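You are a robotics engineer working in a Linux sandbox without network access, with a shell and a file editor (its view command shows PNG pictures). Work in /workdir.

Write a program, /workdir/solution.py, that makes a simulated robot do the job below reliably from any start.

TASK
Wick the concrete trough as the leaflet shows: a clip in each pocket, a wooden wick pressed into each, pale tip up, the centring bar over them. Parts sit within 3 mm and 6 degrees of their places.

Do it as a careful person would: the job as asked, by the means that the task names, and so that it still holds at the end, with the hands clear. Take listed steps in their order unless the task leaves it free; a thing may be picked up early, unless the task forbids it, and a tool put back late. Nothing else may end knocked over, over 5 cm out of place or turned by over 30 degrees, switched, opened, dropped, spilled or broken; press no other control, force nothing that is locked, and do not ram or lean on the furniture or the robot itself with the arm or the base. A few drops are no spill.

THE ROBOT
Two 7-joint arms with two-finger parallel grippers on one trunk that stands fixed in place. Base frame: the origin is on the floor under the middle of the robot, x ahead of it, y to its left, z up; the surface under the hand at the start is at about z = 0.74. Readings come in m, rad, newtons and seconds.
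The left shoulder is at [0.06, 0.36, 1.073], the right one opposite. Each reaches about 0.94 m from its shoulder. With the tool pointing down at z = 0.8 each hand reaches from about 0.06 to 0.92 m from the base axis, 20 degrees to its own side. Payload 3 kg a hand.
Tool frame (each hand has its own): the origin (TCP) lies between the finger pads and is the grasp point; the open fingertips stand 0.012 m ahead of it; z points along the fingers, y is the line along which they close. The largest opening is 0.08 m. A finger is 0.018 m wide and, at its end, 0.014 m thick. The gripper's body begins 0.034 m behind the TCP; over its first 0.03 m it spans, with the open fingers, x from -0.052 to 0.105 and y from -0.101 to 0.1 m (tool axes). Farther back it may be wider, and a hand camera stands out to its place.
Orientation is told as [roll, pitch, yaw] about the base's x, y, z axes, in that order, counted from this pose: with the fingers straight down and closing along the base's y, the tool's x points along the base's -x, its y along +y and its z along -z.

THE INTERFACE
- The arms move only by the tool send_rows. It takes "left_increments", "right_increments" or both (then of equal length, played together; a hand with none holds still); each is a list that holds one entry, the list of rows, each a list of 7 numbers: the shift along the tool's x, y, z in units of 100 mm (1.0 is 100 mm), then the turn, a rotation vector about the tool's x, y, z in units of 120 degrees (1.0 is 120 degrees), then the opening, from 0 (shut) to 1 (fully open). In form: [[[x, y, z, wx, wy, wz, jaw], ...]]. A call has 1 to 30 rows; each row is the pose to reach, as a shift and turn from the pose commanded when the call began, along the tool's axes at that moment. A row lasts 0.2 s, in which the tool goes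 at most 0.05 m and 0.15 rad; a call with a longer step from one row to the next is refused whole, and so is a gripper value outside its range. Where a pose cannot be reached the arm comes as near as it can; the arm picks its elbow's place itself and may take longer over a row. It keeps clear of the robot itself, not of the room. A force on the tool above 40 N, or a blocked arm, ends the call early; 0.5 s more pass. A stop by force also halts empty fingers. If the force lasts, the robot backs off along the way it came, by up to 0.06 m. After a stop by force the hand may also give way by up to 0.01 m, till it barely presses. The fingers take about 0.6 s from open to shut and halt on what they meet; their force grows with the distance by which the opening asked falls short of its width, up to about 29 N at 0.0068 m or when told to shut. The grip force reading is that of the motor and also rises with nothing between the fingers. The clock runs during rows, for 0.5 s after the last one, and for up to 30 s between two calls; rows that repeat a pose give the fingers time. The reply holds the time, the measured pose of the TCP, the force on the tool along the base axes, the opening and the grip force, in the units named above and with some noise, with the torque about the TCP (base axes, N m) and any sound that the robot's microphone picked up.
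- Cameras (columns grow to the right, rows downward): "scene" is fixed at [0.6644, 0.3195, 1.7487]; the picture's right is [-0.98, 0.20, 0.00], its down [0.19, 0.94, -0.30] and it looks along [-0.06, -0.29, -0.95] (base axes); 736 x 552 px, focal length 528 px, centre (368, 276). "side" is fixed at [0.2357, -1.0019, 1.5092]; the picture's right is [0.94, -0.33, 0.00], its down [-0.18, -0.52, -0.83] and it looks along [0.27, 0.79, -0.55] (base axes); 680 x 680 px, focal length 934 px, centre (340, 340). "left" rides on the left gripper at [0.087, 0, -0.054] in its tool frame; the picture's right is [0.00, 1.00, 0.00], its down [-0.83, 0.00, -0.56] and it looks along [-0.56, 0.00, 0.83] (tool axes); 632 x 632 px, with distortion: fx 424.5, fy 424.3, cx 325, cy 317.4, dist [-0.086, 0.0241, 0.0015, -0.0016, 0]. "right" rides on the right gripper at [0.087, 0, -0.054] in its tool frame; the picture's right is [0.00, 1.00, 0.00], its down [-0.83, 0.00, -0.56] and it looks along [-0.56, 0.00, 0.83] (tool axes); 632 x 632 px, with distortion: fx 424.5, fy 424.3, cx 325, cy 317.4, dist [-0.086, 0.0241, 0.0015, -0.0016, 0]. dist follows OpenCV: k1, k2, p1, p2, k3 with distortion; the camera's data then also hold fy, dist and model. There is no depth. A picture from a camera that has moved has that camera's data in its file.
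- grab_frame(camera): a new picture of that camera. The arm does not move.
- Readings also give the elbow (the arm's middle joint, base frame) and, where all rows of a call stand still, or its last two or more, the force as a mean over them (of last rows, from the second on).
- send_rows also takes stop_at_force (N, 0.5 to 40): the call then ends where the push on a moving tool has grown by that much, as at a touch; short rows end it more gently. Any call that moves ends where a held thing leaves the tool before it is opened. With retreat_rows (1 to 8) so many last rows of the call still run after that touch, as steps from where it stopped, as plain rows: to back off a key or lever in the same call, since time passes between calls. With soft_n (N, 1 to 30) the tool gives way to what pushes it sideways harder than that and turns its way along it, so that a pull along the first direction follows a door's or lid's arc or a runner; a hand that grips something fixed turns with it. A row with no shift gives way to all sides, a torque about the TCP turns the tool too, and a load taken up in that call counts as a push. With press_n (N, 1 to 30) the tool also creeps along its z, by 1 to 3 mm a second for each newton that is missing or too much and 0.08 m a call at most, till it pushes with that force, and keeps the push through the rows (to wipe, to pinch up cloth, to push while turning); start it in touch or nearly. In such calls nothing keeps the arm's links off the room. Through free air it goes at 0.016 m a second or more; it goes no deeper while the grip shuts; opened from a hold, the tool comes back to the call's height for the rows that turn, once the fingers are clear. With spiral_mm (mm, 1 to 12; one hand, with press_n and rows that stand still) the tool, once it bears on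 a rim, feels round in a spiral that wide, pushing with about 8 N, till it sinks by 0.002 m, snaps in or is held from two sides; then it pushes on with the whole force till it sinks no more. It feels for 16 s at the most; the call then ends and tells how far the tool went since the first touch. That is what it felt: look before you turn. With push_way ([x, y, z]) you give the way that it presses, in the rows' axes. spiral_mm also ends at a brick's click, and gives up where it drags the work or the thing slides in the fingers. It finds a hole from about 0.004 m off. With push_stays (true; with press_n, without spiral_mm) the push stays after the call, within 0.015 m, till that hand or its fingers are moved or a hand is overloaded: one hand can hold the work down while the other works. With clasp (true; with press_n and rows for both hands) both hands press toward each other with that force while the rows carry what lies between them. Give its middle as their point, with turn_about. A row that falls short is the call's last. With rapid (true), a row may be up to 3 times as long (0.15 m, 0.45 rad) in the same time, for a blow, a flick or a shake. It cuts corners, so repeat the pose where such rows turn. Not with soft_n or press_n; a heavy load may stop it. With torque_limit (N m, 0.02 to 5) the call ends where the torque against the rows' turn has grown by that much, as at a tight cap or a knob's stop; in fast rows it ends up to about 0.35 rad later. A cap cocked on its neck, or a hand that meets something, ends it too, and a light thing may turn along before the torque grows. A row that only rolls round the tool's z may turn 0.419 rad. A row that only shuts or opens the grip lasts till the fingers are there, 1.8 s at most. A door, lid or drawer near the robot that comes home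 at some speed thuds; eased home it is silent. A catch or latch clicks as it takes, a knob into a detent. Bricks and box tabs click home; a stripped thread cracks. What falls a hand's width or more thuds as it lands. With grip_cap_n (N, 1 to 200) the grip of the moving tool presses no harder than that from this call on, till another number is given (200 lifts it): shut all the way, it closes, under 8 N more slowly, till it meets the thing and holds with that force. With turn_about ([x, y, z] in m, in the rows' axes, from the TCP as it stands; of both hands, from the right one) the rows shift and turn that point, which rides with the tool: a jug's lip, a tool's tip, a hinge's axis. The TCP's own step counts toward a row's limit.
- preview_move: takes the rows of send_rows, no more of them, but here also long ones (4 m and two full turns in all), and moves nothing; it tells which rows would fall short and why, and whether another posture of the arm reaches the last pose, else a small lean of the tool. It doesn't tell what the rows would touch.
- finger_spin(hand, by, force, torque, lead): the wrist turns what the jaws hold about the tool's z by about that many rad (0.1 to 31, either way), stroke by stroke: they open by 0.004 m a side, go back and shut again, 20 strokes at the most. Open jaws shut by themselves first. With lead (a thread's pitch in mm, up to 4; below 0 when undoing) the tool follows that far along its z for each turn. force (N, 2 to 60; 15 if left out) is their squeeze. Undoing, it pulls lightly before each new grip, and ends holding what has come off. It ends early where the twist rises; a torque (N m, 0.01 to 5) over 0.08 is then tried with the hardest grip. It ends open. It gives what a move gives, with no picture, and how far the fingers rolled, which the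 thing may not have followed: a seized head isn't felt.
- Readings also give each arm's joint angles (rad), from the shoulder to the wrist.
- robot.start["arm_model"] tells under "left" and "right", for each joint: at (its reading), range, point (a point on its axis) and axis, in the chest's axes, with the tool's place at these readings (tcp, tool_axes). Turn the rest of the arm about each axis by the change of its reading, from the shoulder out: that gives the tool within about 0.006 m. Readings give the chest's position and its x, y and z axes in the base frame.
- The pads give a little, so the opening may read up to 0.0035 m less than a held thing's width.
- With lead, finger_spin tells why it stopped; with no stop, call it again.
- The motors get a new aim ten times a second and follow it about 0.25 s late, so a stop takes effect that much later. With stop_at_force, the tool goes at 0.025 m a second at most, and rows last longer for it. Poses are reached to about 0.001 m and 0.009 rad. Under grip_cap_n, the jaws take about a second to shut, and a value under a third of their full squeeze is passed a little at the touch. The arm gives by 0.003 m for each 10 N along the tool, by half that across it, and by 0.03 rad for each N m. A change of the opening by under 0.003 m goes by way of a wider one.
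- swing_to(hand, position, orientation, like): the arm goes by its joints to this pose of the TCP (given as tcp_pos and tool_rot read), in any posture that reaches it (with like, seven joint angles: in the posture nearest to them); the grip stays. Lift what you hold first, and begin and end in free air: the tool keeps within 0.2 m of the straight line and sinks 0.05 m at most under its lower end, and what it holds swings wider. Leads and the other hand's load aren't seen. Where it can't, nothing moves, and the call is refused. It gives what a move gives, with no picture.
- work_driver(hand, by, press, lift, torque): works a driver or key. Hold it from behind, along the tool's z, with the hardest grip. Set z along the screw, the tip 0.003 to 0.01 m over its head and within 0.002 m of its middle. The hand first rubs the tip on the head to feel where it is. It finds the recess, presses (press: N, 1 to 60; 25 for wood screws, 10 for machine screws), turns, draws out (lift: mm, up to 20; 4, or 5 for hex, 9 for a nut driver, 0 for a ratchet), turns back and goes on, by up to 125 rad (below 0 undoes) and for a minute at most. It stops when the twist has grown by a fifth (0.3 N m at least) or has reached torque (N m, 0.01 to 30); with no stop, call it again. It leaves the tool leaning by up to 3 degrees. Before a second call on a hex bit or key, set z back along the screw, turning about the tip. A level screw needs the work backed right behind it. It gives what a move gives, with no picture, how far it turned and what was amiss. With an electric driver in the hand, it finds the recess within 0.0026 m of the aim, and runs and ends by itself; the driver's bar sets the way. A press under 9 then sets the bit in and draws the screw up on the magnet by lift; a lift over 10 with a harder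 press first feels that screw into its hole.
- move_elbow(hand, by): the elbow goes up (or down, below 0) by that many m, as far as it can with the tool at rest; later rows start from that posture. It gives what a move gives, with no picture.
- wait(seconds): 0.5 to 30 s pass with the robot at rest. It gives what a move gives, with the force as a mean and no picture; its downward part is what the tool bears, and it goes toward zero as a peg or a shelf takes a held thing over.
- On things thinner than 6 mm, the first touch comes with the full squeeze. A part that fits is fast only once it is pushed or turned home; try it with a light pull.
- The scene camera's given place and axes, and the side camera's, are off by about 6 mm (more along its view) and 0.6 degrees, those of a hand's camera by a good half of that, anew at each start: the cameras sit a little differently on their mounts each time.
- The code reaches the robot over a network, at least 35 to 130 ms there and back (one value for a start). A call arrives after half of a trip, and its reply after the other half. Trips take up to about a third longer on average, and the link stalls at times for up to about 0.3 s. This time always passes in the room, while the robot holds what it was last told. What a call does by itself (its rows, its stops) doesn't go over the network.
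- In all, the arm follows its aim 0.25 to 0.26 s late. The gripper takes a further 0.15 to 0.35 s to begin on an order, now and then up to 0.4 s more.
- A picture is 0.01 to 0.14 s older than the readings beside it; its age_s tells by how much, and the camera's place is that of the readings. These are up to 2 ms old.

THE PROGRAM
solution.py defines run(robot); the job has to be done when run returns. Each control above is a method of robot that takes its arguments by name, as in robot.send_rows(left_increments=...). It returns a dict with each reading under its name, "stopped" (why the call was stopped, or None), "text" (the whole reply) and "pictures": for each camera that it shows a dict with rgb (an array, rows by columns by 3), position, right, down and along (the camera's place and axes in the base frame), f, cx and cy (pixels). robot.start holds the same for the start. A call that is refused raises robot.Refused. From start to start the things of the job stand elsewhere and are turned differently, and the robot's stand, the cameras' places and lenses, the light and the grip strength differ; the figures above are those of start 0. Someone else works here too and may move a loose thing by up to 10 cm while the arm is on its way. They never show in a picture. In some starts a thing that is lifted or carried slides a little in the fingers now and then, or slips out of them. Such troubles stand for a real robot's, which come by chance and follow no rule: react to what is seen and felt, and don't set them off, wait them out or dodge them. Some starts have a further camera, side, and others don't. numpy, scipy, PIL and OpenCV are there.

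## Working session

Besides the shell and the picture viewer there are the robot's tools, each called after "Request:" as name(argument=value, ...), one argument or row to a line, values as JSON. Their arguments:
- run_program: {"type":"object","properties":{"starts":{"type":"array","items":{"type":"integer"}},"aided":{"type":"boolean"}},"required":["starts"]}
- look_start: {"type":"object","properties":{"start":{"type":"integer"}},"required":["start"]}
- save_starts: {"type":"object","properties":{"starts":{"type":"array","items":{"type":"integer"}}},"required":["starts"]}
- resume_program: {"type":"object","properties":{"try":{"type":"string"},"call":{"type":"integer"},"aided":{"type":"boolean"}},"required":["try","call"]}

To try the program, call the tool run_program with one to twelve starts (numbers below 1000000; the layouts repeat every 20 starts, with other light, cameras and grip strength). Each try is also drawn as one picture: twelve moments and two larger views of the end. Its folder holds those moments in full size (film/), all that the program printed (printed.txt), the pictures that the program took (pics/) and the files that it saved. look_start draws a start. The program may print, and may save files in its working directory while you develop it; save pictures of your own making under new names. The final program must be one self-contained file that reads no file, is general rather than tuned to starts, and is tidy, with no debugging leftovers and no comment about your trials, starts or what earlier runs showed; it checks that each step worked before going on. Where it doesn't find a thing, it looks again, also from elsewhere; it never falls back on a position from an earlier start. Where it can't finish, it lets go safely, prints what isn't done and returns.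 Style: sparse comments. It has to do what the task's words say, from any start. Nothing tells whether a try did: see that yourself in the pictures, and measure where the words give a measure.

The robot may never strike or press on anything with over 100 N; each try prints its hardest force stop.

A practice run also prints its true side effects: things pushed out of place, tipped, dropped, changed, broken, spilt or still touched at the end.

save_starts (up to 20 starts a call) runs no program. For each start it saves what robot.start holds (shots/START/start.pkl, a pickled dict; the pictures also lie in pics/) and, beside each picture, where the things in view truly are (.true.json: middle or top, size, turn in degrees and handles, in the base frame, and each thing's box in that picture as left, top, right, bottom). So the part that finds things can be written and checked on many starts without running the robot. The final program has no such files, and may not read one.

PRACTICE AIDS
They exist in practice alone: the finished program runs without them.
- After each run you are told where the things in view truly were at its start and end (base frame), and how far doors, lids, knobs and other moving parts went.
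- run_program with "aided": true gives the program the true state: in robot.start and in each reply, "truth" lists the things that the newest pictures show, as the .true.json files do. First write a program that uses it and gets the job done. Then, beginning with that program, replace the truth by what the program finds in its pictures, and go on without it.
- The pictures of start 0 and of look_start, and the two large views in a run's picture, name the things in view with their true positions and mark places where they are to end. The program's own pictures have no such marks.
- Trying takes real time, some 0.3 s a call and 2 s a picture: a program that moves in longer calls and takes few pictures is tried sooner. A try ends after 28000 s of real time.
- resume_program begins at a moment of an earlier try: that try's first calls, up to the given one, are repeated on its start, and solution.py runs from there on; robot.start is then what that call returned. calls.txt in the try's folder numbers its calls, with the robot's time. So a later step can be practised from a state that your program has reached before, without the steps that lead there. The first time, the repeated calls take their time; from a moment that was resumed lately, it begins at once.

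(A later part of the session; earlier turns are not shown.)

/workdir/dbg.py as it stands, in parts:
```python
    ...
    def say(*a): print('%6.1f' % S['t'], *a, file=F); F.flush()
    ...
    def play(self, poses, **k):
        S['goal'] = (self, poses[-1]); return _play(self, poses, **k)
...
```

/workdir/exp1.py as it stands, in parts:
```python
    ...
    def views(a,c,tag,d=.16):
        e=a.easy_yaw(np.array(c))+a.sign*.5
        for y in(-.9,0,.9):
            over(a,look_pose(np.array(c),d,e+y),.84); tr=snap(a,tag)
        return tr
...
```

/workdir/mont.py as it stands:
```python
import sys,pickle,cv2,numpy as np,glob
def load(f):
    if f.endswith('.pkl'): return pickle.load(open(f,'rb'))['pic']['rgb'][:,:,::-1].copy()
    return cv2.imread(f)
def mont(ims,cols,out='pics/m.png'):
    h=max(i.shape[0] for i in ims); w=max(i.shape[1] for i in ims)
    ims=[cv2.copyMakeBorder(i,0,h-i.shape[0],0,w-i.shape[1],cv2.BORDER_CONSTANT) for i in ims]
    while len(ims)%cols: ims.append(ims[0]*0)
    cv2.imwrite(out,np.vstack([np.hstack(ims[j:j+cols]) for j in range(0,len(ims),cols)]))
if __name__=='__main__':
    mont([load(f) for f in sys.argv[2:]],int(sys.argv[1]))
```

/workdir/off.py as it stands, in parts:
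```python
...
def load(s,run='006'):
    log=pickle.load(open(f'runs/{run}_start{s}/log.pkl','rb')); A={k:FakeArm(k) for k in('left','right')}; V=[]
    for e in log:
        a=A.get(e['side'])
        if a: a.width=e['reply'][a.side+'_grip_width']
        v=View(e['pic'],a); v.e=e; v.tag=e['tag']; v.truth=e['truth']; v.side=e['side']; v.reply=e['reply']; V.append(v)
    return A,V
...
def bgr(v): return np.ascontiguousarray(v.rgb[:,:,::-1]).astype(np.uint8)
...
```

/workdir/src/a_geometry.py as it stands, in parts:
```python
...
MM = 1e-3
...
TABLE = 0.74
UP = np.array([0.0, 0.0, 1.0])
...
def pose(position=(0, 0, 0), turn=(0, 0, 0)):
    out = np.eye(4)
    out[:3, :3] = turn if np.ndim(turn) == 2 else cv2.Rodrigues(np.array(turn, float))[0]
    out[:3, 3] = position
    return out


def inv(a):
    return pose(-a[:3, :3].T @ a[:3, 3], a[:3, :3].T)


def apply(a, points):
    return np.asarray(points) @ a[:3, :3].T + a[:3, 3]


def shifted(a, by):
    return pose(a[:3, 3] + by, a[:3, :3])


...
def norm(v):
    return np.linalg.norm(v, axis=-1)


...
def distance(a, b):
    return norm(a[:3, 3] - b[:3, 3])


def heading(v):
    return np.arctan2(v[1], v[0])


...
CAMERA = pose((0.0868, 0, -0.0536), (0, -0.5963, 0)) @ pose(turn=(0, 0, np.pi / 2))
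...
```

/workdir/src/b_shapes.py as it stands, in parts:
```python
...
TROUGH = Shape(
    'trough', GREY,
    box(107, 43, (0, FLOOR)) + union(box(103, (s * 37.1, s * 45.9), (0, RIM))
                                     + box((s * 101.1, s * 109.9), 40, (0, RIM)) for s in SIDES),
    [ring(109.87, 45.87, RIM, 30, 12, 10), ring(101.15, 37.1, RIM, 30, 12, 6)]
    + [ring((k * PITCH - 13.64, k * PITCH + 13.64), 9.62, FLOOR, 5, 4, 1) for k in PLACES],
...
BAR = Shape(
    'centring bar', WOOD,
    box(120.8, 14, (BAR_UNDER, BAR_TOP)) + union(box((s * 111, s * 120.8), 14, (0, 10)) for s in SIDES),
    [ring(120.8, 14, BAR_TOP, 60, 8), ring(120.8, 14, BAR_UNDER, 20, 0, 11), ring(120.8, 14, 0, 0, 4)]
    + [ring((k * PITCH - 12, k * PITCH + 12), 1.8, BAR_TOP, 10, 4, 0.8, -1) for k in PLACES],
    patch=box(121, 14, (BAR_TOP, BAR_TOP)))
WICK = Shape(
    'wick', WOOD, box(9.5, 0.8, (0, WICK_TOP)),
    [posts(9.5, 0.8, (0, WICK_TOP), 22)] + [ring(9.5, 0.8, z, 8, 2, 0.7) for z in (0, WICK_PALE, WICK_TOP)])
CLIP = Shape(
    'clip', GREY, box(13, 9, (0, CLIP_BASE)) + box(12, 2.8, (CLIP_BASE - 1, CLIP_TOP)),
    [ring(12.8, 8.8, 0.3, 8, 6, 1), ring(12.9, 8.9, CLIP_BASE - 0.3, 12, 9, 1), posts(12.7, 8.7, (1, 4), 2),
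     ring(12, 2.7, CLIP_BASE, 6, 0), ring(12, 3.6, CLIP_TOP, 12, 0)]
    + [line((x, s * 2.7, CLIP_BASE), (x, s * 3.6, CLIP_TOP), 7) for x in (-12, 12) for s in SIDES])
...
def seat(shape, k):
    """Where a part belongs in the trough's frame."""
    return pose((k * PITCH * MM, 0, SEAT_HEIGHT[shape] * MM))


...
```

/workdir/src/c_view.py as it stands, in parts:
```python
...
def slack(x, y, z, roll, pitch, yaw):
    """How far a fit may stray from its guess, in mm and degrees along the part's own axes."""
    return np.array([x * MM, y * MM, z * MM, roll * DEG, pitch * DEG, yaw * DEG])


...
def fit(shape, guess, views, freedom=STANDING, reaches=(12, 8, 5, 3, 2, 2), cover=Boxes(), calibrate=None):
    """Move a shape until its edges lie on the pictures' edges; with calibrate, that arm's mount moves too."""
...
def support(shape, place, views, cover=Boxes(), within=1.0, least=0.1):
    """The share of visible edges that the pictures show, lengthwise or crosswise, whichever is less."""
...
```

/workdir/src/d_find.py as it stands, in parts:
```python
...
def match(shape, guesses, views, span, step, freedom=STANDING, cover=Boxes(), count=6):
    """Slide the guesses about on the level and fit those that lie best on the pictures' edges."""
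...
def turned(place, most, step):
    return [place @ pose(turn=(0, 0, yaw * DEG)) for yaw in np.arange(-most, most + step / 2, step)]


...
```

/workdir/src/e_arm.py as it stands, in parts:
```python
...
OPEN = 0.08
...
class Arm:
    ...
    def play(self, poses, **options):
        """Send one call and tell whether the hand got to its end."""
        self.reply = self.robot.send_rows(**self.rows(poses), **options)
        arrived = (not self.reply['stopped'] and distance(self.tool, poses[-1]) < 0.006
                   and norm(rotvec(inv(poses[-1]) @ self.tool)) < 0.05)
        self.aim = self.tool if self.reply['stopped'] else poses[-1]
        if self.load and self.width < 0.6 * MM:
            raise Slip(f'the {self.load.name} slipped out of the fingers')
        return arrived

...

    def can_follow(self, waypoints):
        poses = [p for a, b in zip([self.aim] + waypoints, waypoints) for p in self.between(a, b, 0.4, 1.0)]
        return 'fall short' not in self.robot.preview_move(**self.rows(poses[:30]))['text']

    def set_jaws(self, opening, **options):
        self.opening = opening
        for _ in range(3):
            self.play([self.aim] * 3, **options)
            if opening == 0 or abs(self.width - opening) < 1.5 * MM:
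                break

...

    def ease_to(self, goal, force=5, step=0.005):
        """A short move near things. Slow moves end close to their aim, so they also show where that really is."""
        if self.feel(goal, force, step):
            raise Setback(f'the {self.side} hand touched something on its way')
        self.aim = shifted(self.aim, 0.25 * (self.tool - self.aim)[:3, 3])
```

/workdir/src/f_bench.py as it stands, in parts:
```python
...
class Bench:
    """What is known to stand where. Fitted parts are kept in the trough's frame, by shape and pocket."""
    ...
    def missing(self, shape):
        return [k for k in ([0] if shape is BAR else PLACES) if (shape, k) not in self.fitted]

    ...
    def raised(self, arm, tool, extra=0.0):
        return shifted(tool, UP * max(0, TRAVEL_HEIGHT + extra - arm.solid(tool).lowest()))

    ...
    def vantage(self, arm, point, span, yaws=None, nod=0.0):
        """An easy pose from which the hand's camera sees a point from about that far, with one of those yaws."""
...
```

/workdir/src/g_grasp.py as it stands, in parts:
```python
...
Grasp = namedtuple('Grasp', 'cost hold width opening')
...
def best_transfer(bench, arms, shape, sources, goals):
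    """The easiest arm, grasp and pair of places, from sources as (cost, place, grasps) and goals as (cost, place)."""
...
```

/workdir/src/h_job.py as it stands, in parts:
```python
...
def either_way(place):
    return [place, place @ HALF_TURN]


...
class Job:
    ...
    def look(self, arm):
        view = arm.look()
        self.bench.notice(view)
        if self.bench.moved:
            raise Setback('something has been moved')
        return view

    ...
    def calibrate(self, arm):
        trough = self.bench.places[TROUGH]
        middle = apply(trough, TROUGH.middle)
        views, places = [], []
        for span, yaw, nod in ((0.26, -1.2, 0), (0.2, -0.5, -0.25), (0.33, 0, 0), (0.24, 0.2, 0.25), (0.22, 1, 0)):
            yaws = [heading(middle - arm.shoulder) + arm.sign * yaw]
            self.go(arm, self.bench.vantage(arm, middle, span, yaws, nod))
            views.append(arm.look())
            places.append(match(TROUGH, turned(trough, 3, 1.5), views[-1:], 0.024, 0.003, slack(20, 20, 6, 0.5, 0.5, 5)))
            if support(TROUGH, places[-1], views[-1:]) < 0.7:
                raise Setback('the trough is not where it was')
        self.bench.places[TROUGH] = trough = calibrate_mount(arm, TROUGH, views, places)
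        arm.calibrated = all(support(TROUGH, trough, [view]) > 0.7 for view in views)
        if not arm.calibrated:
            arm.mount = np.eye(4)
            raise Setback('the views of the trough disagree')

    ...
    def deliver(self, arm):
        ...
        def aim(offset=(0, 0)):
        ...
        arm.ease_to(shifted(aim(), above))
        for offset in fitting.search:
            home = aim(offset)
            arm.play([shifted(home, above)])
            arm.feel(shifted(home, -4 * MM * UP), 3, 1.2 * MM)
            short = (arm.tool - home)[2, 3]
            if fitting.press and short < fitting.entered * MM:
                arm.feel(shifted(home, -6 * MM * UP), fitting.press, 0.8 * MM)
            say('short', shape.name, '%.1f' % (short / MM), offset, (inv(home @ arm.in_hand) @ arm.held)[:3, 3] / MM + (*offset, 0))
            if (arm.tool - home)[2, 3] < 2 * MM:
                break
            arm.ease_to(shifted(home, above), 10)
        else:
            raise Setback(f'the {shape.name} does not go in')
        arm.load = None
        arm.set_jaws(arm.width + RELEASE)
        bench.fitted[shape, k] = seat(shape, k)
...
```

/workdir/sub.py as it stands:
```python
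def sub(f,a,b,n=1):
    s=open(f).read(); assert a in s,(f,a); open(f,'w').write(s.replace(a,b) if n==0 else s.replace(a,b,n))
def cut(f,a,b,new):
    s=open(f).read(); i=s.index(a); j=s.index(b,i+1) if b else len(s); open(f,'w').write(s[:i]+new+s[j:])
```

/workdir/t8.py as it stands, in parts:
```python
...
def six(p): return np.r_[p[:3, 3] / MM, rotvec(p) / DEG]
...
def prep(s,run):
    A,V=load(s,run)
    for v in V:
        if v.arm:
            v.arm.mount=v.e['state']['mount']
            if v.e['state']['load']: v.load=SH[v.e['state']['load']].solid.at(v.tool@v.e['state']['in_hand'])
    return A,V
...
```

View /workdir/pics/m.png

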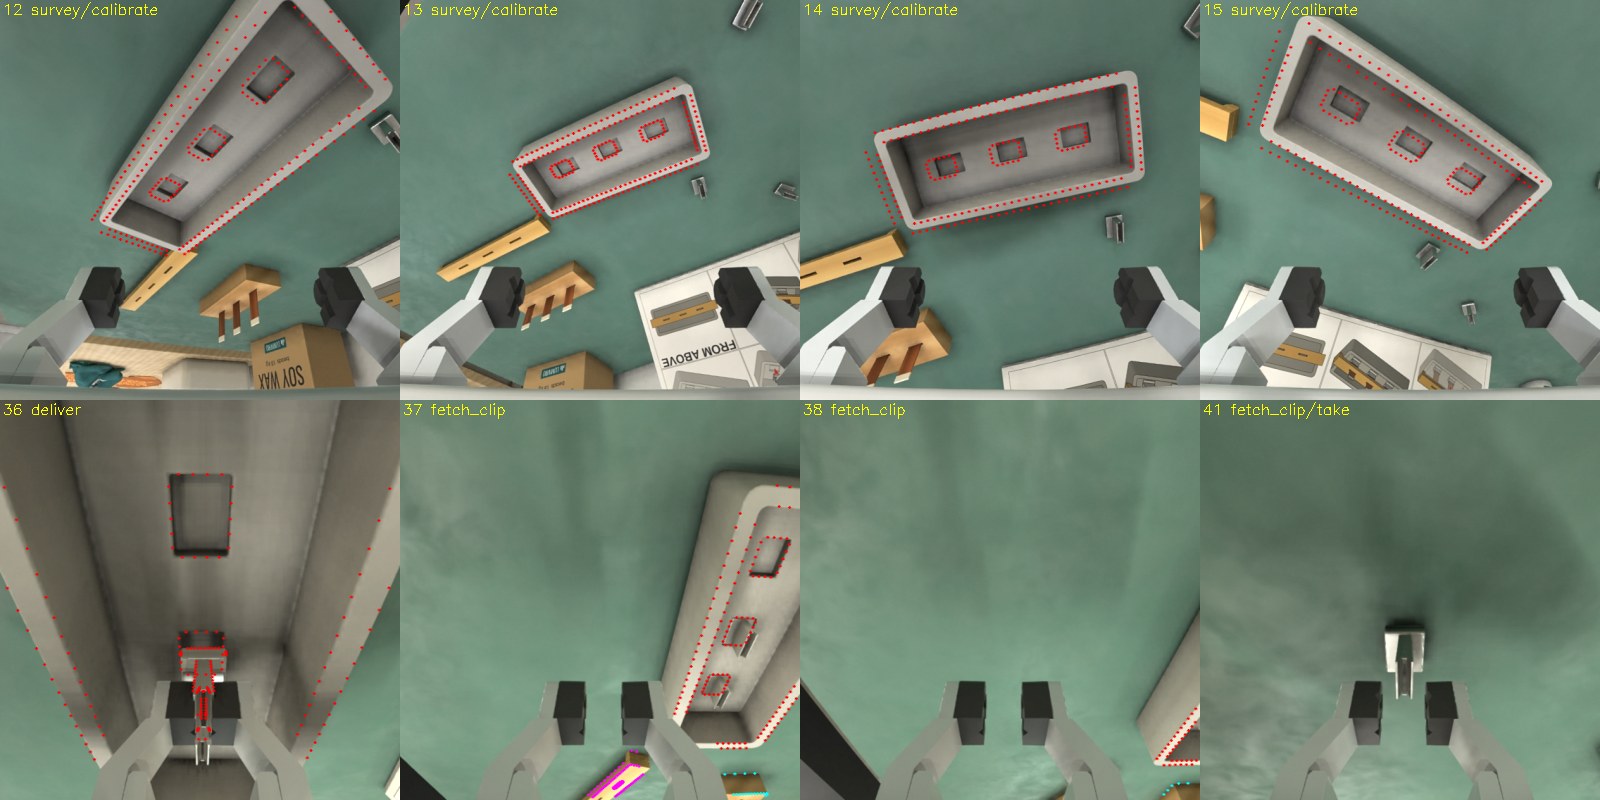

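```bash
cd /workdir && grep -E "short|load|take" runs/011_start8/log.txt | cut -c1-120 | head -24; echo; grep -h "load" runs/011_start{9,14,17}/log.txt runs/010_start6/log.txt | python -c "
import sys,re,numpy as np
for l in sys.stdin:
    a=[np.array(x.split(),float) for x in re.findall(r'\[(.*?)\]',l)]
    if len(a)>1 and (np.linalg.norm(a[1][:3])>2.4 or abs(a[1][3])>1.5): print(l.strip()[:130])
"; cat > t10.py <<'E'
from t8 import *
for s,idx in ((12,(11,12,13,14,15,23)),(17,(15,25)),(9,(9,))):
    A,V=prep(s,'011')
    for i in idx:
        v=V[i]; v.arm.mount=np.eye(4); T=v.e['places']['trough']; out=[]
        for sl in (slack(20,20,6,.5,.5,5),slack(20,20,10,1.5,1.5,5)):
            p=match(TROUGH,turned(T,3,1.5),[v],.024,.003,sl); out+=[six(inv(T)@p),round(support(TROUGH,p,[v]),2)]
        p=fit(TROUGH,p,[v],sl); out+=[six(inv(T)@p),round(support(TROUGH,p,[v]),2)]
        print(s,i,*out)
E
python t10.py
```

```text
  64.6 > take left clip   
  80.5   load clip change [-0.25  0.2  -0.66  0.77  0.28 -0.05] sup 0.88 [-0.06  1.85 -0.3   0.12]
  84.5   load clip change [-0.2   0.01 -0.    0.08  0.4  -0.01] sup 0.81 [-0.5   1.22  0.41  0.61]
  87.8 short clip 6.1 (0, 0) [ 0.95 -0.44  6.08]
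  88.9   load clip change [-0.09 -0.01  0.06 -0.05  0.13  0.01] sup 0.81 [-0.49  1.79  0.01  0.72]
  92.5 short clip 5.4 (0.7, 0) [0.27 0.34 5.43]
  93.6   load clip change [ 0.12 -0.05 -0.11 -0.12  0.02 -0.03] sup 0.81 [ 0.03  1.28 -0.35  0.64]
  96.7 short clip 5.7 (-0.7, 0) [-0.35 -0.19  5.73]
  97.9   load clip change [-0.05 -0.04  0.05 -0.11  0.01 -0.01] sup 0.81 [ 0.47  1.45 -0.21  0.87]
 101.3 short clip 6.2 (0, 0.7) [-0.26  1.13  6.17]
 102.5   load clip change [-0.07 -0.03  0.07 -0.12  0.01  0.02] sup 0.80 [ 0.38  1.48 -0.69  0.88]
 105.8 short clip 4.7 (0, -0.7) [ 0.17 -0.55  4.68]
 107.0   load clip change [ 0.04 -0.02 -0.05 -0.04  0.02 -0.06] sup 0.81 [0.33 1.25 0.05 0.91]
 110.6 short clip 5.6 (1.4, 0) [ 0.88 -0.53  5.62]
 111.8   load clip change [ 0.14 -0.02 -0.11 -0.05 -0.02  0.02] sup 0.81 [-0.13  1.9  -0.26  0.59]
 114.9 short clip 6.3 (-1.4, 0) [-2.01 -0.49  6.34]
 116.0   load clip change [ 0.19 -0.05 -0.17 -0.14  0.06  0.03] sup 0.81 [-0.45  1.95  0.17  0.7 ]
 119.3 short clip 5.5 (0.9, 0.9) [1.5  1.04 5.52]
 120.5   load clip change [-0.15 -0.02  0.13 -0.06  0.01 -0.04] sup 0.81 [-0.34  1.92 -0.28  0.84]
 124.1 short clip 5.4 (0.9, -0.9) [ 0.57 -0.51  5.43]
 125.2   load clip change [ 0.01 -0.02 -0.   -0.03 -0.01 -0.03] sup 0.81 [0.18 1.92 0.22 0.91]
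 129.7 short clip 0.1 (-0.9, 0.9) [0.25 0.18 0.11]
 136.8 > take left clip   
 157.6   load clip change [ 0.42 -0.3  -1.18 -0.5   0.51 -0.07] sup 0.92 [-0.49  1.47  0.22  0.35]

12 11 [ 1.06  5.43 -7.63  0.23  0.03  0.29] 1.0 [ 1.06  5.47 -7.62  0.31  0.04  0.29] 1.0 [ 1.05  5.48 -7.62  0.33  0.04  0.29] 1.0
12 12 [-1.45  5.78 -7.2   0.27  0.08  0.3 ] 0.99 [-1.45  5.8  -7.23  0.29  0.07  0.3 ] 0.99 [-1.44  5.81 -7.23  0.3   0.07  0.3 ] 0.99
12 13 [-5.39  2.49 -7.59  0.17  0.16  0.27] 1.0 [-5.4   2.5  -7.58  0.19  0.21  0.3 ] 1.0 [-5.4   2.51 -7.59  0.2   0.21  0.29] 1.0
12 14 [-6.09 -0.11 -7.61  0.14  0.12  0.25] 1.0 [-6.09 -0.1  -7.62  0.16  0.17  0.26] 1.0 [-6.09 -0.09 -7.62  0.16  0.17  0.26] 1.0
12 15 [ 1.46 -8.59  0.49  0.62 -0.56 -0.09] 0.53 [ 1.45 -8.52  0.64  0.9  -0.71 -0.07] 0.53 [ 1.45 -8.48  0.61  0.96 -0.69 -0.05] 0.53
12 23 [-4.22  2.35 -0.51  0.06  0.48  0.35] 0.51 [-4.37  1.98 -0.1   0.2   0.71  0.5 ] 0.51 [-5.58 -0.15  2.5   1.26  2.08  1.82] 0.49
17 15 [ 1.32  0.12  5.22  0.44 -0.6  -0.14] 0.52 [ 0.41  0.26  4.8   0.58 -1.01 -0.17] 0.55 [ 3.21 -0.11  6.03  0.26  0.1  -0.02] 1.0
17 25 [ 8.94  2.    6.61  0.3  -0.04  0.06] 0.4 [ 0.19  2.    6.69  0.32 -0.05  0.05] 1.0 [ 0.19  1.99  6.69  0.32 -0.04  0.05] 1.0
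9 9 [ 2.15 -0.42  1.    0.15 -0.44 -0.11] 0.54 [ 1.05 -0.43  0.54  0.11 -1.02 -0.13] 0.6 [ 3.33 -0.42  1.54  0.17  0.11 -0.09] 1.0Traceback (most recent call last):
  File "<string>", line 5, in <module>
    if len(a)>1 and (np.linalg.norm(a[1][:3])>2.4 or abs(a[1][3])>1.5): print(l.strip()[:130])
                                                         ~~~~^^^
IndexError: index 3 is out of bounds for axis 0 with size 3
```

```bash
cd /workdir && cat > solution.py <<'E'
import numpy as np
from scipy.spatial.transform import Rotation as R
def run(robot):
    F=open('log.txt','w'); r=robot.start
    Rt=R.from_euler('xyz',r['left_tool_rot']).as_matrix()@np.diag([-1,1,-1]); p0=np.array(r['left_tcp_pos'])
    def pos(): return (np.array(r['left_tcp_pos'])-p0)@Rt*1e3
    def go(pts,tag='',**k):
        nonlocal r
        r=robot.send_rows(left_increments=[[[*(np.array(p)/100),0,0,0,0] for p in pts]],**k)
        if tag: print(r['time_s'],tag,pos().round(1),r['left_force'],r['left_tool_rot'],(r['stopped'] or '')[-150:] if tag=='spiral' else '',file=F)
    for mode in ('spiral','own'):
        for off in ((1.5,0),(0,1.5),(-1.3,-1.3),(1.3,-1.3)):
            go(np.linspace(0,np.r_[off,0]-pos(),5)[1:])
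            go([(0,0,1.2*i) for i in range(1,16)],'touch',stop_at_force=3)
            if mode=='spiral':
                go([(0,0,0)]*2,'spiral',press_n=5,spiral_mm=3)
                if off[1]==0: print(r['text'][:700],file=F)
            else:
                a=np.arange(1,28)*0.7
                go([(2.2*t/a[-1]*np.cos(t),2.2*t/a[-1]*np.sin(t),1.2) for t in a],'own',stop_at_force=12)
            go([(0,0,1.0*i) for i in range(1,10)],'touch2',stop_at_force=3)
            go([(0,0,-4*i) for i in range(1,4)])
E
```

```text
(no output)
```

Request:
resume_program(
  try="011_start15",
  call=47,
)

```text
start 15: the program ran to its end; ended at 175 s after 40 calls; force stops 0; side effects: ww clip2 is still touched; picture: runs/012_start15/film.png
truly, at the start (base frame, m): concrete trough middle [0.544, 0.079, 0.763], turned -151.0 degrees; wick clip middle [0.561, -0.111, 0.751], turned 79.0 degrees; wick clip middle [0.667, 0.221, 0.751], turned -122.0 degrees; wick clip middle [0.699, 0.159, 0.751], turned -11.0 degrees; centring bar middle [0.419, -0.187, 0.748], turned -172.0 degrees; wooden wick middle [0.683, -0.176, 0.781], turned -70.0 degrees; wooden wick middle [0.7, -0.223, 0.781], turned -70.0 degrees; wooden wick middle [0.717, -0.27, 0.781], turned -70.0 degrees; wick block middle [0.701, -0.222, 0.753], turned -70.0 degrees; leaflet middle [0.871, 0.042, 0.873], turned -90.0 degrees
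truly, at the end (base frame, m): concrete trough middle [0.545, 0.078, 0.763], turned -152.0 degrees; wick clip middle [0.561, -0.111, 0.751], turned 79.0 degrees; wick clip middle [0.667, 0.221, 0.751], turned -122.0 degrees; wick clip middle [0.596, 0.106, 0.775], turned 29.0 degrees; centring bar middle [0.419, -0.187, 0.748], turned -172.0 degrees; wooden wick middle [0.683, -0.176, 0.781], turned -70.0 degrees; wooden wick middle [0.7, -0.223, 0.781], turned -70.0 degrees; wooden wick middle [0.717, -0.27, 0.781], turned -70.0 degrees; leaflet middle [0.871, 0.042, 0.873], turned -90.0 degrees; wick block middle [0.701, -0.222, 0.753], turned -70.0 degrees
```

```bash
cd /workdir && cat runs/012*/log.txt
```

```text
87.9 touch [ 1.5 -0.3  7.8] [0.0, 0.0, 0.0] [-0.002, -0.005, 0.502] 
91.2 spiral [ 0.3 -0.4 13.7] [-0.1, 0.1, 0.7] [-0.002, -0.005, 0.502] stopped in row 2 (left hand): it sank and bears again, or is held from two sides; the commanded pose is now the measured one
time_s: 91.2
left_tcp_pos: [0.597, 0.1077, 0.7693]
left_tool_rot: [-0.002, -0.005, 0.502]
left_force: [-0.1, 0.1, 0.7]
left_mean force: [-0.12, 0.87, 3.77]
left_wrist_torque: [0.02, 0.0, -0.02]
left_grip_width: 0.0058
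left_grasp_force: 25.5
left_joint angles: [0.616, 0.644, -0.166, 2.023, 0.204, 0.485, 0.805]
left_elbow: [0.2768, 0.2233, 1.2794]
right_tcp_pos: [0.4018, -0.6186, 1.1015]
right_tool_rot: [0.0, 0.001, 0.7]
right_force: [0.3, 0.8, 0.5]
right_mean force: [-0.13, -0.02, 0.03]
right_wrist_torque: [0.01, -0.03, -0.04]
right_grip_width: 0.08
right_grasp_force: 0.1
right_joint angles: [0.4, -0.654, -0.895, 2.365, -0.524, 1.269, -0.909]
right_elbow: [-0.0538, -0.4796, 1.3547]
left joint
92.3 touch2 [ 0.3 -0.7 13.6] [0.0, 0.2, 0.1] [-0.002, -0.005, 0.502] 
97.0 touch [1.  1.4 7.7] [-0.7, -0.2, 0.8] [-0.002, -0.007, 0.502] 
101.8 spiral [ 0.7 -0.9 13.8] [0.9, 1.4, 1.0] [-0.005, -0.007, 0.503] stopped in row 2 (left hand): it sank and bears again, or is held from two sides; the commanded pose is now the measured one
103.0 touch2 [ 0.6 -1.  13.8] [0.2, 0.3, 0.2] [-0.005, -0.007, 0.503] 
108.0 touch [-2.6 -1.1  7.8] [-0.4, -0.2, -0.3] [-0.005, -0.007, 0.503] 
115.0 spiral [-0.4 -0.1 13.9] [-0.3, -0.4, 0.1] [-0.005, -0.002, 0.502] stopped in row 2 (left hand): it sank and bears again, or is held from two sides; the commanded pose is now the measured one
116.3 touch2 [-0.3 -0.1 13.9] [-0.5, 0.7, 1.7] [-0.005, -0.002, 0.502] 
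120.9 touch [ 1.  -2.2  7.8] [0.0, 0.1, 0.2] [-0.005, -0.002, 0.502] 
125.4 spiral [-0.3 -0.5 13.8] [-0.1, 0.0, 0.0] [-0.005, -0.002, 0.502] stopped in row 2 (left hand): it sank and bears again, or is held from two sides; the commanded pose is now the measured one
126.5 touch2 [-0.2 -0.5 13.8] [0.0, 0.4, -0.1] [-0.005, -0.002, 0.502] 
131.3 touch [2.4 0.4 7.9] [-0.9, 0.3, 0.7] [-0.005, 0.0, 0.502] 
137.3 own [ 1.3 -0.2  8.5] [5.4, 0.7, 2.7] [-0.009, -0.007, 0.504] 
138.3 touch2 [1.6 0.2 8. ] [2.5, 0.0, 1.1] [-0.01, -0.009, 0.504] 
143.1 touch [-0.4  1.7  7.8] [0.1, 0.1, 0.3] [-0.007, 0.0, 0.503] 
149.1 own [2.2 2.2 7.7] [1.7, -1.0, 2.3] [-0.007, 0.0, 0.503] 
150.1 touch2 [2.4 2.4 7.7] [-0.3, 0.0, 0.7] [-0.005, 0.0, 0.503] 
155.0 touch [-1.9 -1.2  7.7] [0.0, -0.5, 0.5] [-0.007, 0.0, 0.502] 
160.7 own [-0.9 -1.6  8.5] [-1.0, 2.5, 3.5] [-0.005, 0.0, 0.503] 
161.8 touch2 [-0.7 -1.5  8.4] [-0.3, 3.3, 1.4] [-0.005, 0.0, 0.504] 
166.5 touch [ 1.1 -1.7  8.2] [0.4, 0.6, 0.1] [-0.007, 0.0, 0.503] 
172.5 own [ 0.6 -2.3  8.8] [5.0, 2.6, -1.0] [-0.007, -0.003, 0.503] 
173.7 touch2 [ 0.9 -1.8  8.4] [3.0, 1.7, 0.8] [-0.011, -0.007, 0.504] 
```

```bash
cd /workdir && cat > slides.py <<'E'
# in-hand truth of the load in the tool frame, per carry
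from off import *
for d in sorted(sum([glob.glob(f'runs/{r}_start*') for r in sys.argv[1:]],[])):
    log=pickle.load(open(d+'/log.pkl','rb')); out=[]; prev=None
    for i,e in enumerate(log):
        n=e['state'].get('load')
        if not n or not e['truth']: prev=None; continue
        p=e['pic']; tool=pose(p['position'],Rotation.from_matrix(np.column_stack([p['right'],p['down'],p['along']])).as_matrix())@inv(CAMERA)
        sh={s.name:s for s in(CLIP,WICK,BAR)}[n]
        if prev is None: prev=apply(e['state']['in_hand'],sh.middle); out.append([n[:4],i,np.zeros(4)])
        t=[np.r_[(apply(inv(tool),t['centre'])-prev)/MM,t['tilt']] for t in e['truth'] if n in t['name'] and 'block' not in t['name']]
        if t: out[-1][2]=max(out[-1][2],min(t,key=lambda x:norm(x[:3])),key=norm)
    print(d[5:],' '.join(f'{n}@{i}:{v.round(0).astype(int)}' if norm(v)>3 else '.' for n,i,v in out))
E
python slides.py 009 010 011
```

```text
009_start16 . . clip@29:[1 2 0 3] . . . . cent@61:[397  97 394   0] cent@69:[398  98 392   0] cent@77:[398  97 393   0] cent@85:[398  97 393   0]
009_start2 . . . . .
010_start16 . . . . . . .
010_start2 . . . . . . .
010_start4 . . . . . . .
010_start6 . . clip@34:[-1 -1  0  3] . . .
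011_start12 
011_start14 .
011_start15 . .
011_start17 . clip@57:[-2 -1  2  1] . . . . .
011_start8 . .
011_start9 . . .
```

```bash
cd /workdir && python - <<'E'
from sub import *
sub('src/e_arm.py',"distance(self.tool, poses[-1]) < 0.006","distance(self.tool, poses[-1]) < 0.013")
sub('src/e_arm.py',"< 0.05)","< 0.08)")
cut('src/e_arm.py',"    def can_follow","    def set_jaws","")
sub('src/e_arm.py',"    def ease_to",'''    def feel_round(self):
        """Bear down and circle until the load drops in."""
        self.play([self.aim] * 2, press_n=5, spiral_mm=4, push_way=(-self.aim[2, :3]).tolist())
        self.aim = self.tool

    def ease_to''')
f='src/h_job.py'
sub(f,"            places.append(match(TROUGH, turned(trough, 3, 1.5), views[-1:], 0.024, 0.003, slack(20, 20, 6, 0.5, 0.5, 5)))","            guesses = [shifted(place, z * UP) for place in turned(trough, 3, 1.5) for z in (-0.007, 0, 0.007)]\n            places.append(match(TROUGH, guesses, views[-1:], 0.024, 0.002, slack(20, 20, 6, 0.5, 0.5, 5)))")
sub(f,"""            say('short'""","""            if shape is CLIP and short > 2 * MM:
                arm.feel_round()
            say('short'""")
E
cat > exp.py <<'E'


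_deliver = Job.deliver
def _drop(self, arm):
    bench, shape = self.bench, arm.load
    n = self.n = getattr(self, 'n', -1) + 1
    rng = np.random.default_rng(int(self.robot.start['left_tcp_pos'][0] * 1e4) + n)
    T = bench.places[TROUGH]
    mode = int(self.robot.start['left_tcp_pos'][1] * 1e4) % 2
    if n == 0 or (shape is CLIP and mode): return _deliver(self, arm)
    grasp = Grasp(0, inv(arm.in_hand), arm.width, arm.width)
    goals = [(0, p) for p in either_way(T @ seat(shape, bench.missing(shape)[0]))]
    over = bench.raised(arm, best_transfer(bench, [arm], shape, [(0, arm.held, [grasp])], goals)[3] @ grasp.hold)
    here = bench.raised(arm, arm.aim)
    goal = shifted(here if n == 4 else over, np.r_[rng.normal(0, .01, 2), 0])
    if n == 5: goal = shifted(over, 0.5 * (here - over)[:3, 3])
    self.go(arm, goal)
    arm.load = None; arm.set_jaws(OPEN)
    point = np.r_[goal[:2, 3], TABLE + .02]; along = heading(T[:3, 0])
    for turn in (0.2, 1.57, 2.9):
        self.go(arm, bench.vantage(arm, point, 0.22, [along + turn, along + turn + np.pi], -0.15)); arm.look()
    self.gone = getattr(self, 'gone', []) + [(shape, bench.missing(shape)[0])]
    bench.missing = lambda s: [k for k in Bench.missing(bench, s) if (s, k) not in self.gone]
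Job.deliver = _drop
Bench.target = lambda self, shape, k: self.places[TROUGH] @ seat(shape, k)
E
cat src/*.py exp.py dbg.py > solution.py && python -c "import solution"; python - <<'E'
import pickle
print([(i,int(pickle.load(open(f'/workdir/shots/{i}/start.pkl','rb'))['left_tcp_pos'][1]*1e4)%2) for i in range(20)])
E
```

```text
[(0, 1), (1, 0), (2, 0), (3, 1), (4, 0), (5, 1), (6, 1), (7, 1), (8, 1), (9, 0), (10, 0), (11, 0), (12, 1), (13, 0), (14, 1), (15, 0), (16, 1), (17, 0), (18, 1), (19, 1)]
```

Request:
run_program(
  starts=[12,15,2,4],
  aided=true,
)

```text
start 12: the program ran to its end; ended at 341 s after 170 calls; force stops 0; side effects: none; picture: runs/013_start12/film.png
truly, at the start (base frame, m): concrete trough middle [0.45, 0.04, 0.763], turned -104.0 degrees; wick clip middle [0.423, 0.243, 0.751], turned -60.0 degrees; wick clip middle [0.665, 0.2, 0.751], turned 34.0 degrees; wick clip middle [0.577, 0.102, 0.751], turned -17.0 degrees; centring bar middle [0.467, -0.236, 0.748], turned 82.0 degrees; wooden wick middle [0.606, -0.175, 0.781], turned -93.0 degrees; wooden wick middle [0.603, -0.225, 0.781], turned -93.0 degrees; wooden wick middle [0.601, -0.275, 0.781], turned -93.0 degrees; wick block middle [0.604, -0.225, 0.753], turned -93.0 degrees; leaflet middle [0.843, 0.08, 0.873], turned -100.0 degrees
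truly, at the end (base frame, m): concrete trough middle [0.446, 0.041, 0.763], turned -103.0 degrees; wick clip middle [0.446, 0.04, 0.758], turned -103.0 degrees; wick clip middle [0.459, 0.101, 0.758], turned 78.0 degrees; wick clip middle [0.431, -0.02, 0.758], turned -103.0 degrees; centring bar middle [0.458, 0.025, 0.79], turned 76.0 degrees; wooden wick middle [0.43, 0.108, 0.779], turned -103.0 degrees; wooden wick middle [0.557, -0.214, 0.757], turned -91.0 degrees; wooden wick middle [0.512, 0.067, 0.741], turned -14.0 degrees
cpu 27 s, robot 341 s, 58 pictures

start 15: the program ran to its end; ended at 142 s after 79 calls; force stops 0; side effects: none; picture: runs/013_start15/film.png
truly, at the start (base frame, m): concrete trough middle [0.544, 0.079, 0.763], turned -151.0 degrees; wick clip middle [0.561, -0.111, 0.751], turned 79.0 degrees; wick clip middle [0.667, 0.221, 0.751], turned -122.0 degrees; wick clip middle [0.699, 0.159, 0.751], turned -11.0 degrees; centring bar middle [0.419, -0.187, 0.748], turned -172.0 degrees; wooden wick middle [0.683, -0.176, 0.781], turned -70.0 degrees; wooden wick middle [0.7, -0.223, 0.781], turned -70.0 degrees; wooden wick middle [0.717, -0.27, 0.781], turned -70.0 degrees; wick block middle [0.701, -0.222, 0.753], turned -70.0 degrees; leaflet middle [0.871, 0.042, 0.873], turned -90.0 degrees
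truly, at the end (base frame, m): concrete trough middle [0.511, 0.157, 0.763], turned -144.0 degrees; wick clip middle [0.561, -0.111, 0.751], turned 79.0 degrees; wick clip middle [0.46, 0.121, 0.758], turned -144.0 degrees; wick clip middle [0.699, 0.16, 0.751], turned 39.0 degrees; centring bar middle [0.419, -0.187, 0.748], turned -172.0 degrees; wooden wick middle [0.683, -0.176, 0.781], turned -70.0 degrees; wooden wick middle [0.7, -0.223, 0.781], turned -70.0 degrees; wooden wick middle [0.717, -0.27, 0.781], turned -70.0 degrees
Setback: something has been moved
Setback: the clip is not where it was
Setback: the clip slipped out of the fingers
cpu 23 s, robot 142 s, 32 pictures

start 2: the program ran to its end; ended at 314 s after 163 calls; force stops 0; side effects: none; picture: runs/013_start2/film.png
truly, at the start (base frame, m): concrete trough middle [0.59, -0.001, 0.763], turned -3.0 degrees; wick clip middle [0.763, -0.005, 0.751], turned -141.0 degrees; wick clip middle [0.495, 0.273, 0.751], turned 52.0 degrees; wick clip middle [0.683, 0.216, 0.751], turned -138.0 degrees; centring bar middle [0.586, -0.2, 0.748], turned 124.0 degrees; wooden wick middle [0.785, -0.163, 0.781], turned -108.0 degrees; wooden wick middle [0.77, -0.211, 0.781], turned -108.0 degrees; wooden wick middle [0.754, -0.258, 0.781], turned -108.0 degrees; wick block middle [0.771, -0.211, 0.753], turned -108.0 degrees
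truly, at the end (base frame, m): concrete trough middle [0.59, -0.002, 0.763], turned -4.0 degrees; wick clip middle [0.652, -0.006, 0.758], turned 176.0 degrees; wick clip middle [0.597, -0.032, 0.766], turned 15.0 degrees; wick clip middle [0.534, 0.011, 0.764], turned 176.0 degrees; centring bar middle [0.607, 0.002, 0.789], turned 176.0 degrees; wooden wick middle [0.718, -0.121, 0.741], turned 177.0 degrees; wooden wick middle [0.53, -0.015, 0.754], turned 86.0 degrees; wooden wick middle [0.712, -0.243, 0.758], turned -107.0 degrees
cpu 24 s, robot 314 s, 57 pictures

start 4: the program ran to its end; ended at 320 s after 165 calls; force stops 0; side effects: none; picture: runs/013_start4/film.png
truly, at the start (base frame, m): concrete trough middle [0.516, 0.078, 0.763], turned 172.0 degrees; wick clip middle [0.691, 0.189, 0.751], turned 177.0 degrees; wick clip middle [0.535, 0.367, 0.751], turned -110.0 degrees; wick clip middle [0.625, 0.286, 0.751], turned 116.0 degrees; centring bar middle [0.549, -0.175, 0.748], turned -103.0 degrees; wooden wick middle [0.65, -0.093, 0.781], turned -94.0 degrees; wooden wick middle [0.647, -0.143, 0.781], turned -94.0 degrees; wooden wick middle [0.644, -0.193, 0.781], turned -94.0 degrees; wick block middle [0.648, -0.143, 0.753], turned -94.0 degrees; leaflet middle [0.841, 0.003, 0.873], turned -94.0 degrees; sealed wax carton middle [0.888, -0.4, 0.81], turned -96.0 degrees
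truly, at the end (base frame, m): concrete trough middle [0.515, 0.078, 0.763], turned 172.0 degrees; wick clip middle [0.577, 0.07, 0.758], turned 172.0 degrees; wick clip middle [0.513, 0.064, 0.756], turned -8.0 degrees; wick clip middle [0.446, 0.086, 0.764], turned 128.0 degrees; centring bar middle [0.507, 0.072, 0.79], turned -8.0 degrees; wooden wick middle [0.497, 0.083, 0.762], turned 74.0 degrees; wooden wick middle [0.709, -0.177, 0.752], turned -94.0 degrees; wooden wick middle [0.585, -0.087, 0.741], turned -94.0 degrees
cpu 24 s, robot 320 s, 57 pictures
```

```bash
cd /workdir && cat > t11.py <<'E'
from t8 import *
ims=[]
for s in (12,2,4):
    A,V=prep(s,'013'); idx=[i for i,v in enumerate(V) if v.tag=='deliver' and not v.e['state']['load']]
    print(s,idx[::3])
    for i in idx[-12:][1::3]:
        im=cv2.convertScaleAbs(bgr(V[i]),alpha=1.2)[40:480,96:536].copy(); cv2.putText(im,f'{s}:{i}',(2,14),0,.5,(0,255,255)); ims.append(cv2.resize(im,(380,380)))
mont(ims,4)
E
python t11.py; grep -h short runs/013*/log.txt | cut -c1-80;  grep -B3 "Slip(" runs/013_start15/log.txt | cut -c1-130
```

```text
12 [37, 43, 49, 55]
2 [24, 30, 36, 42, 48, 54]
4 [24, 30, 36, 42, 48, 54]
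  91.2 short clip -0.2 (0, 0) [ 0.22  0.27 -0.21]
 136.1 short clip 5.9 (0, 0) [ 0.28 -0.06 -0.54]
 193.4 short clip 4.6 (0, 0) [ 1.12 -5.99 -0.72]
  98.9 short clip 0.4 (0, 0) [-0.38 -0.25  0.4 ]
 101.3 short clip 5.1 (0, 0) [ 0.03 -1.22  0.24]
  95.5 short clip 5.2 (0, 0) [-0.2  -0.29 -0.15]
 121.1 #67   . l 6 [698.6 160.6 785.7] w6.3 e-0.3,1.0,0.8  stop=10  
 121.1 > deliver left
 124.9 #68   . l 17 [573.5 181.7 853.2] w0.0 e1.7,0.3,-0.2  STOP the held thing left the  ['heard: thud']
 124.9 !  Slip('the clip slipped out of the fingers')
```

View /workdir/pics/m.png

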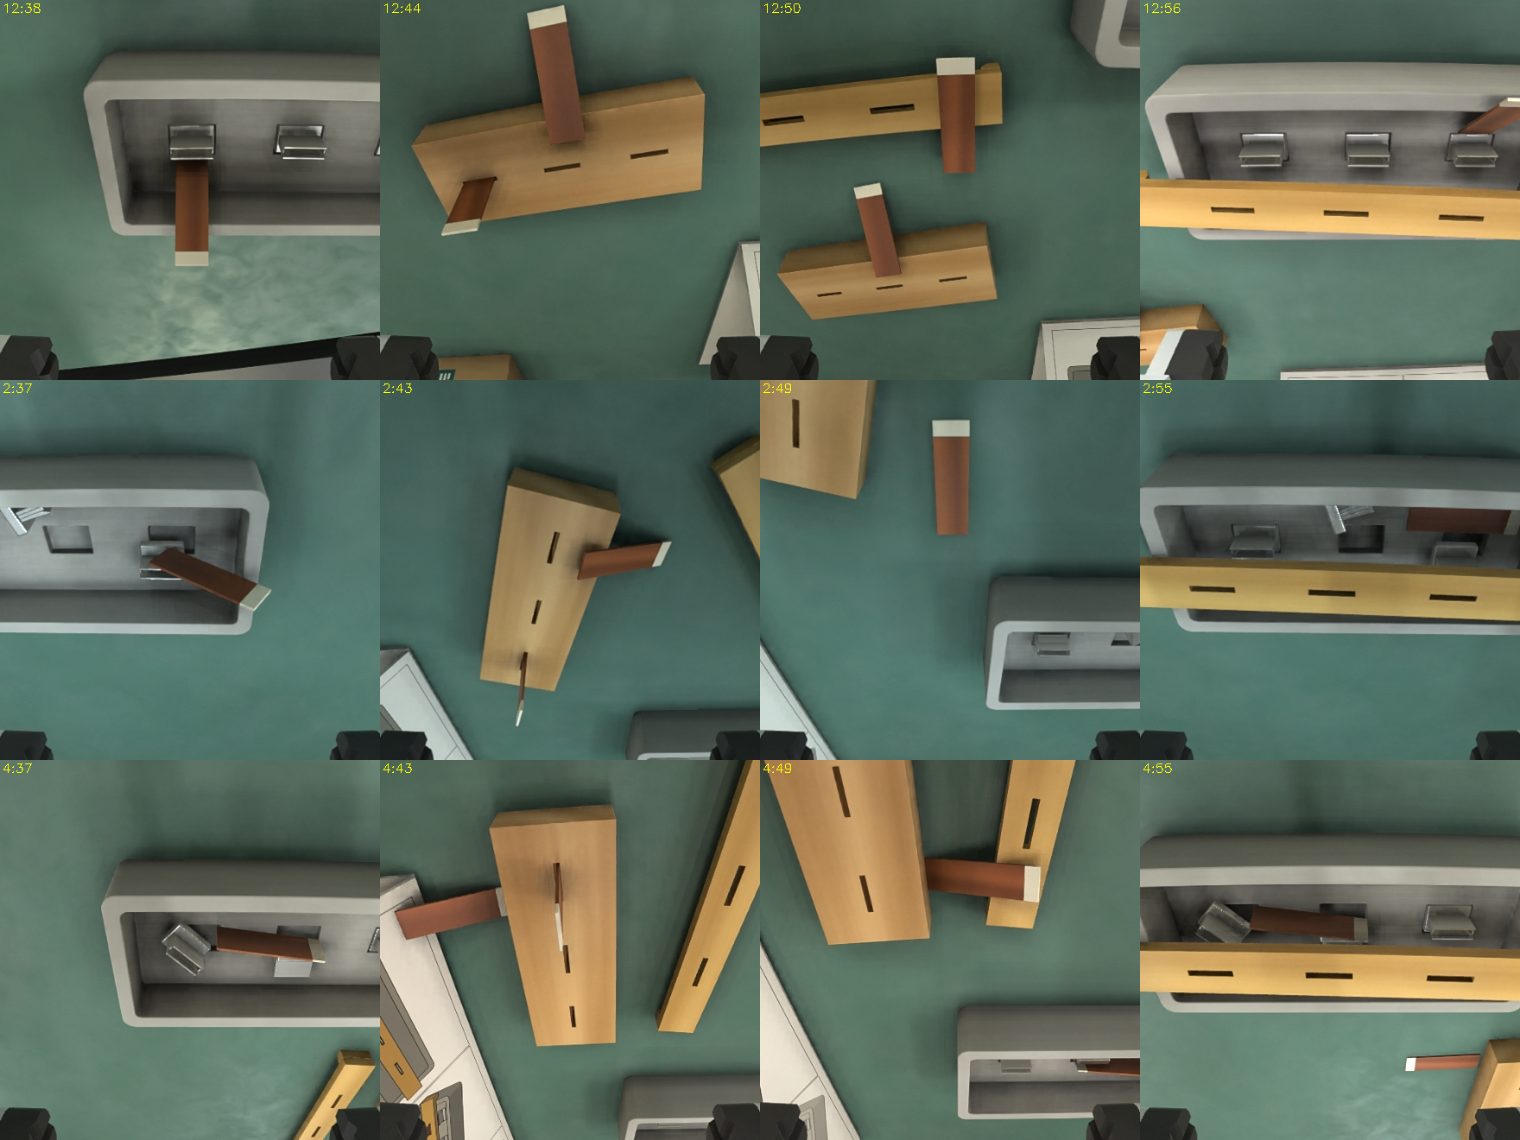

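```bash
cd /workdir && cat > t12.py <<'E'
from t8 import *
ims=[]
for s,i in ((12,44),(12,50),(2,43),(4,49),(4,37),(4,42)):
    A,V=prep(s,'013'); v=V[i]
    r,g,b=cv2.split(np.log(cv2.GaussianBlur(v.rgb,(0,0),.9)+4))
    red=r-g-v.mat_tint[0]; warm=r-b-v.mat_tint[1]
    f=red-0.35*warm
    ims+=[cv2.resize(x[40:480,96:536],(260,260)) for x in (bgr(v),cv2.applyColorMap(np.clip(red*255,0,255).astype(np.uint8),cv2.COLORMAP_JET),cv2.applyColorMap(np.clip(f*510,0,255).astype(np.uint8),cv2.COLORMAP_JET))]
mont(ims,6)
E
python t12.py
```

```text
(no output)
```

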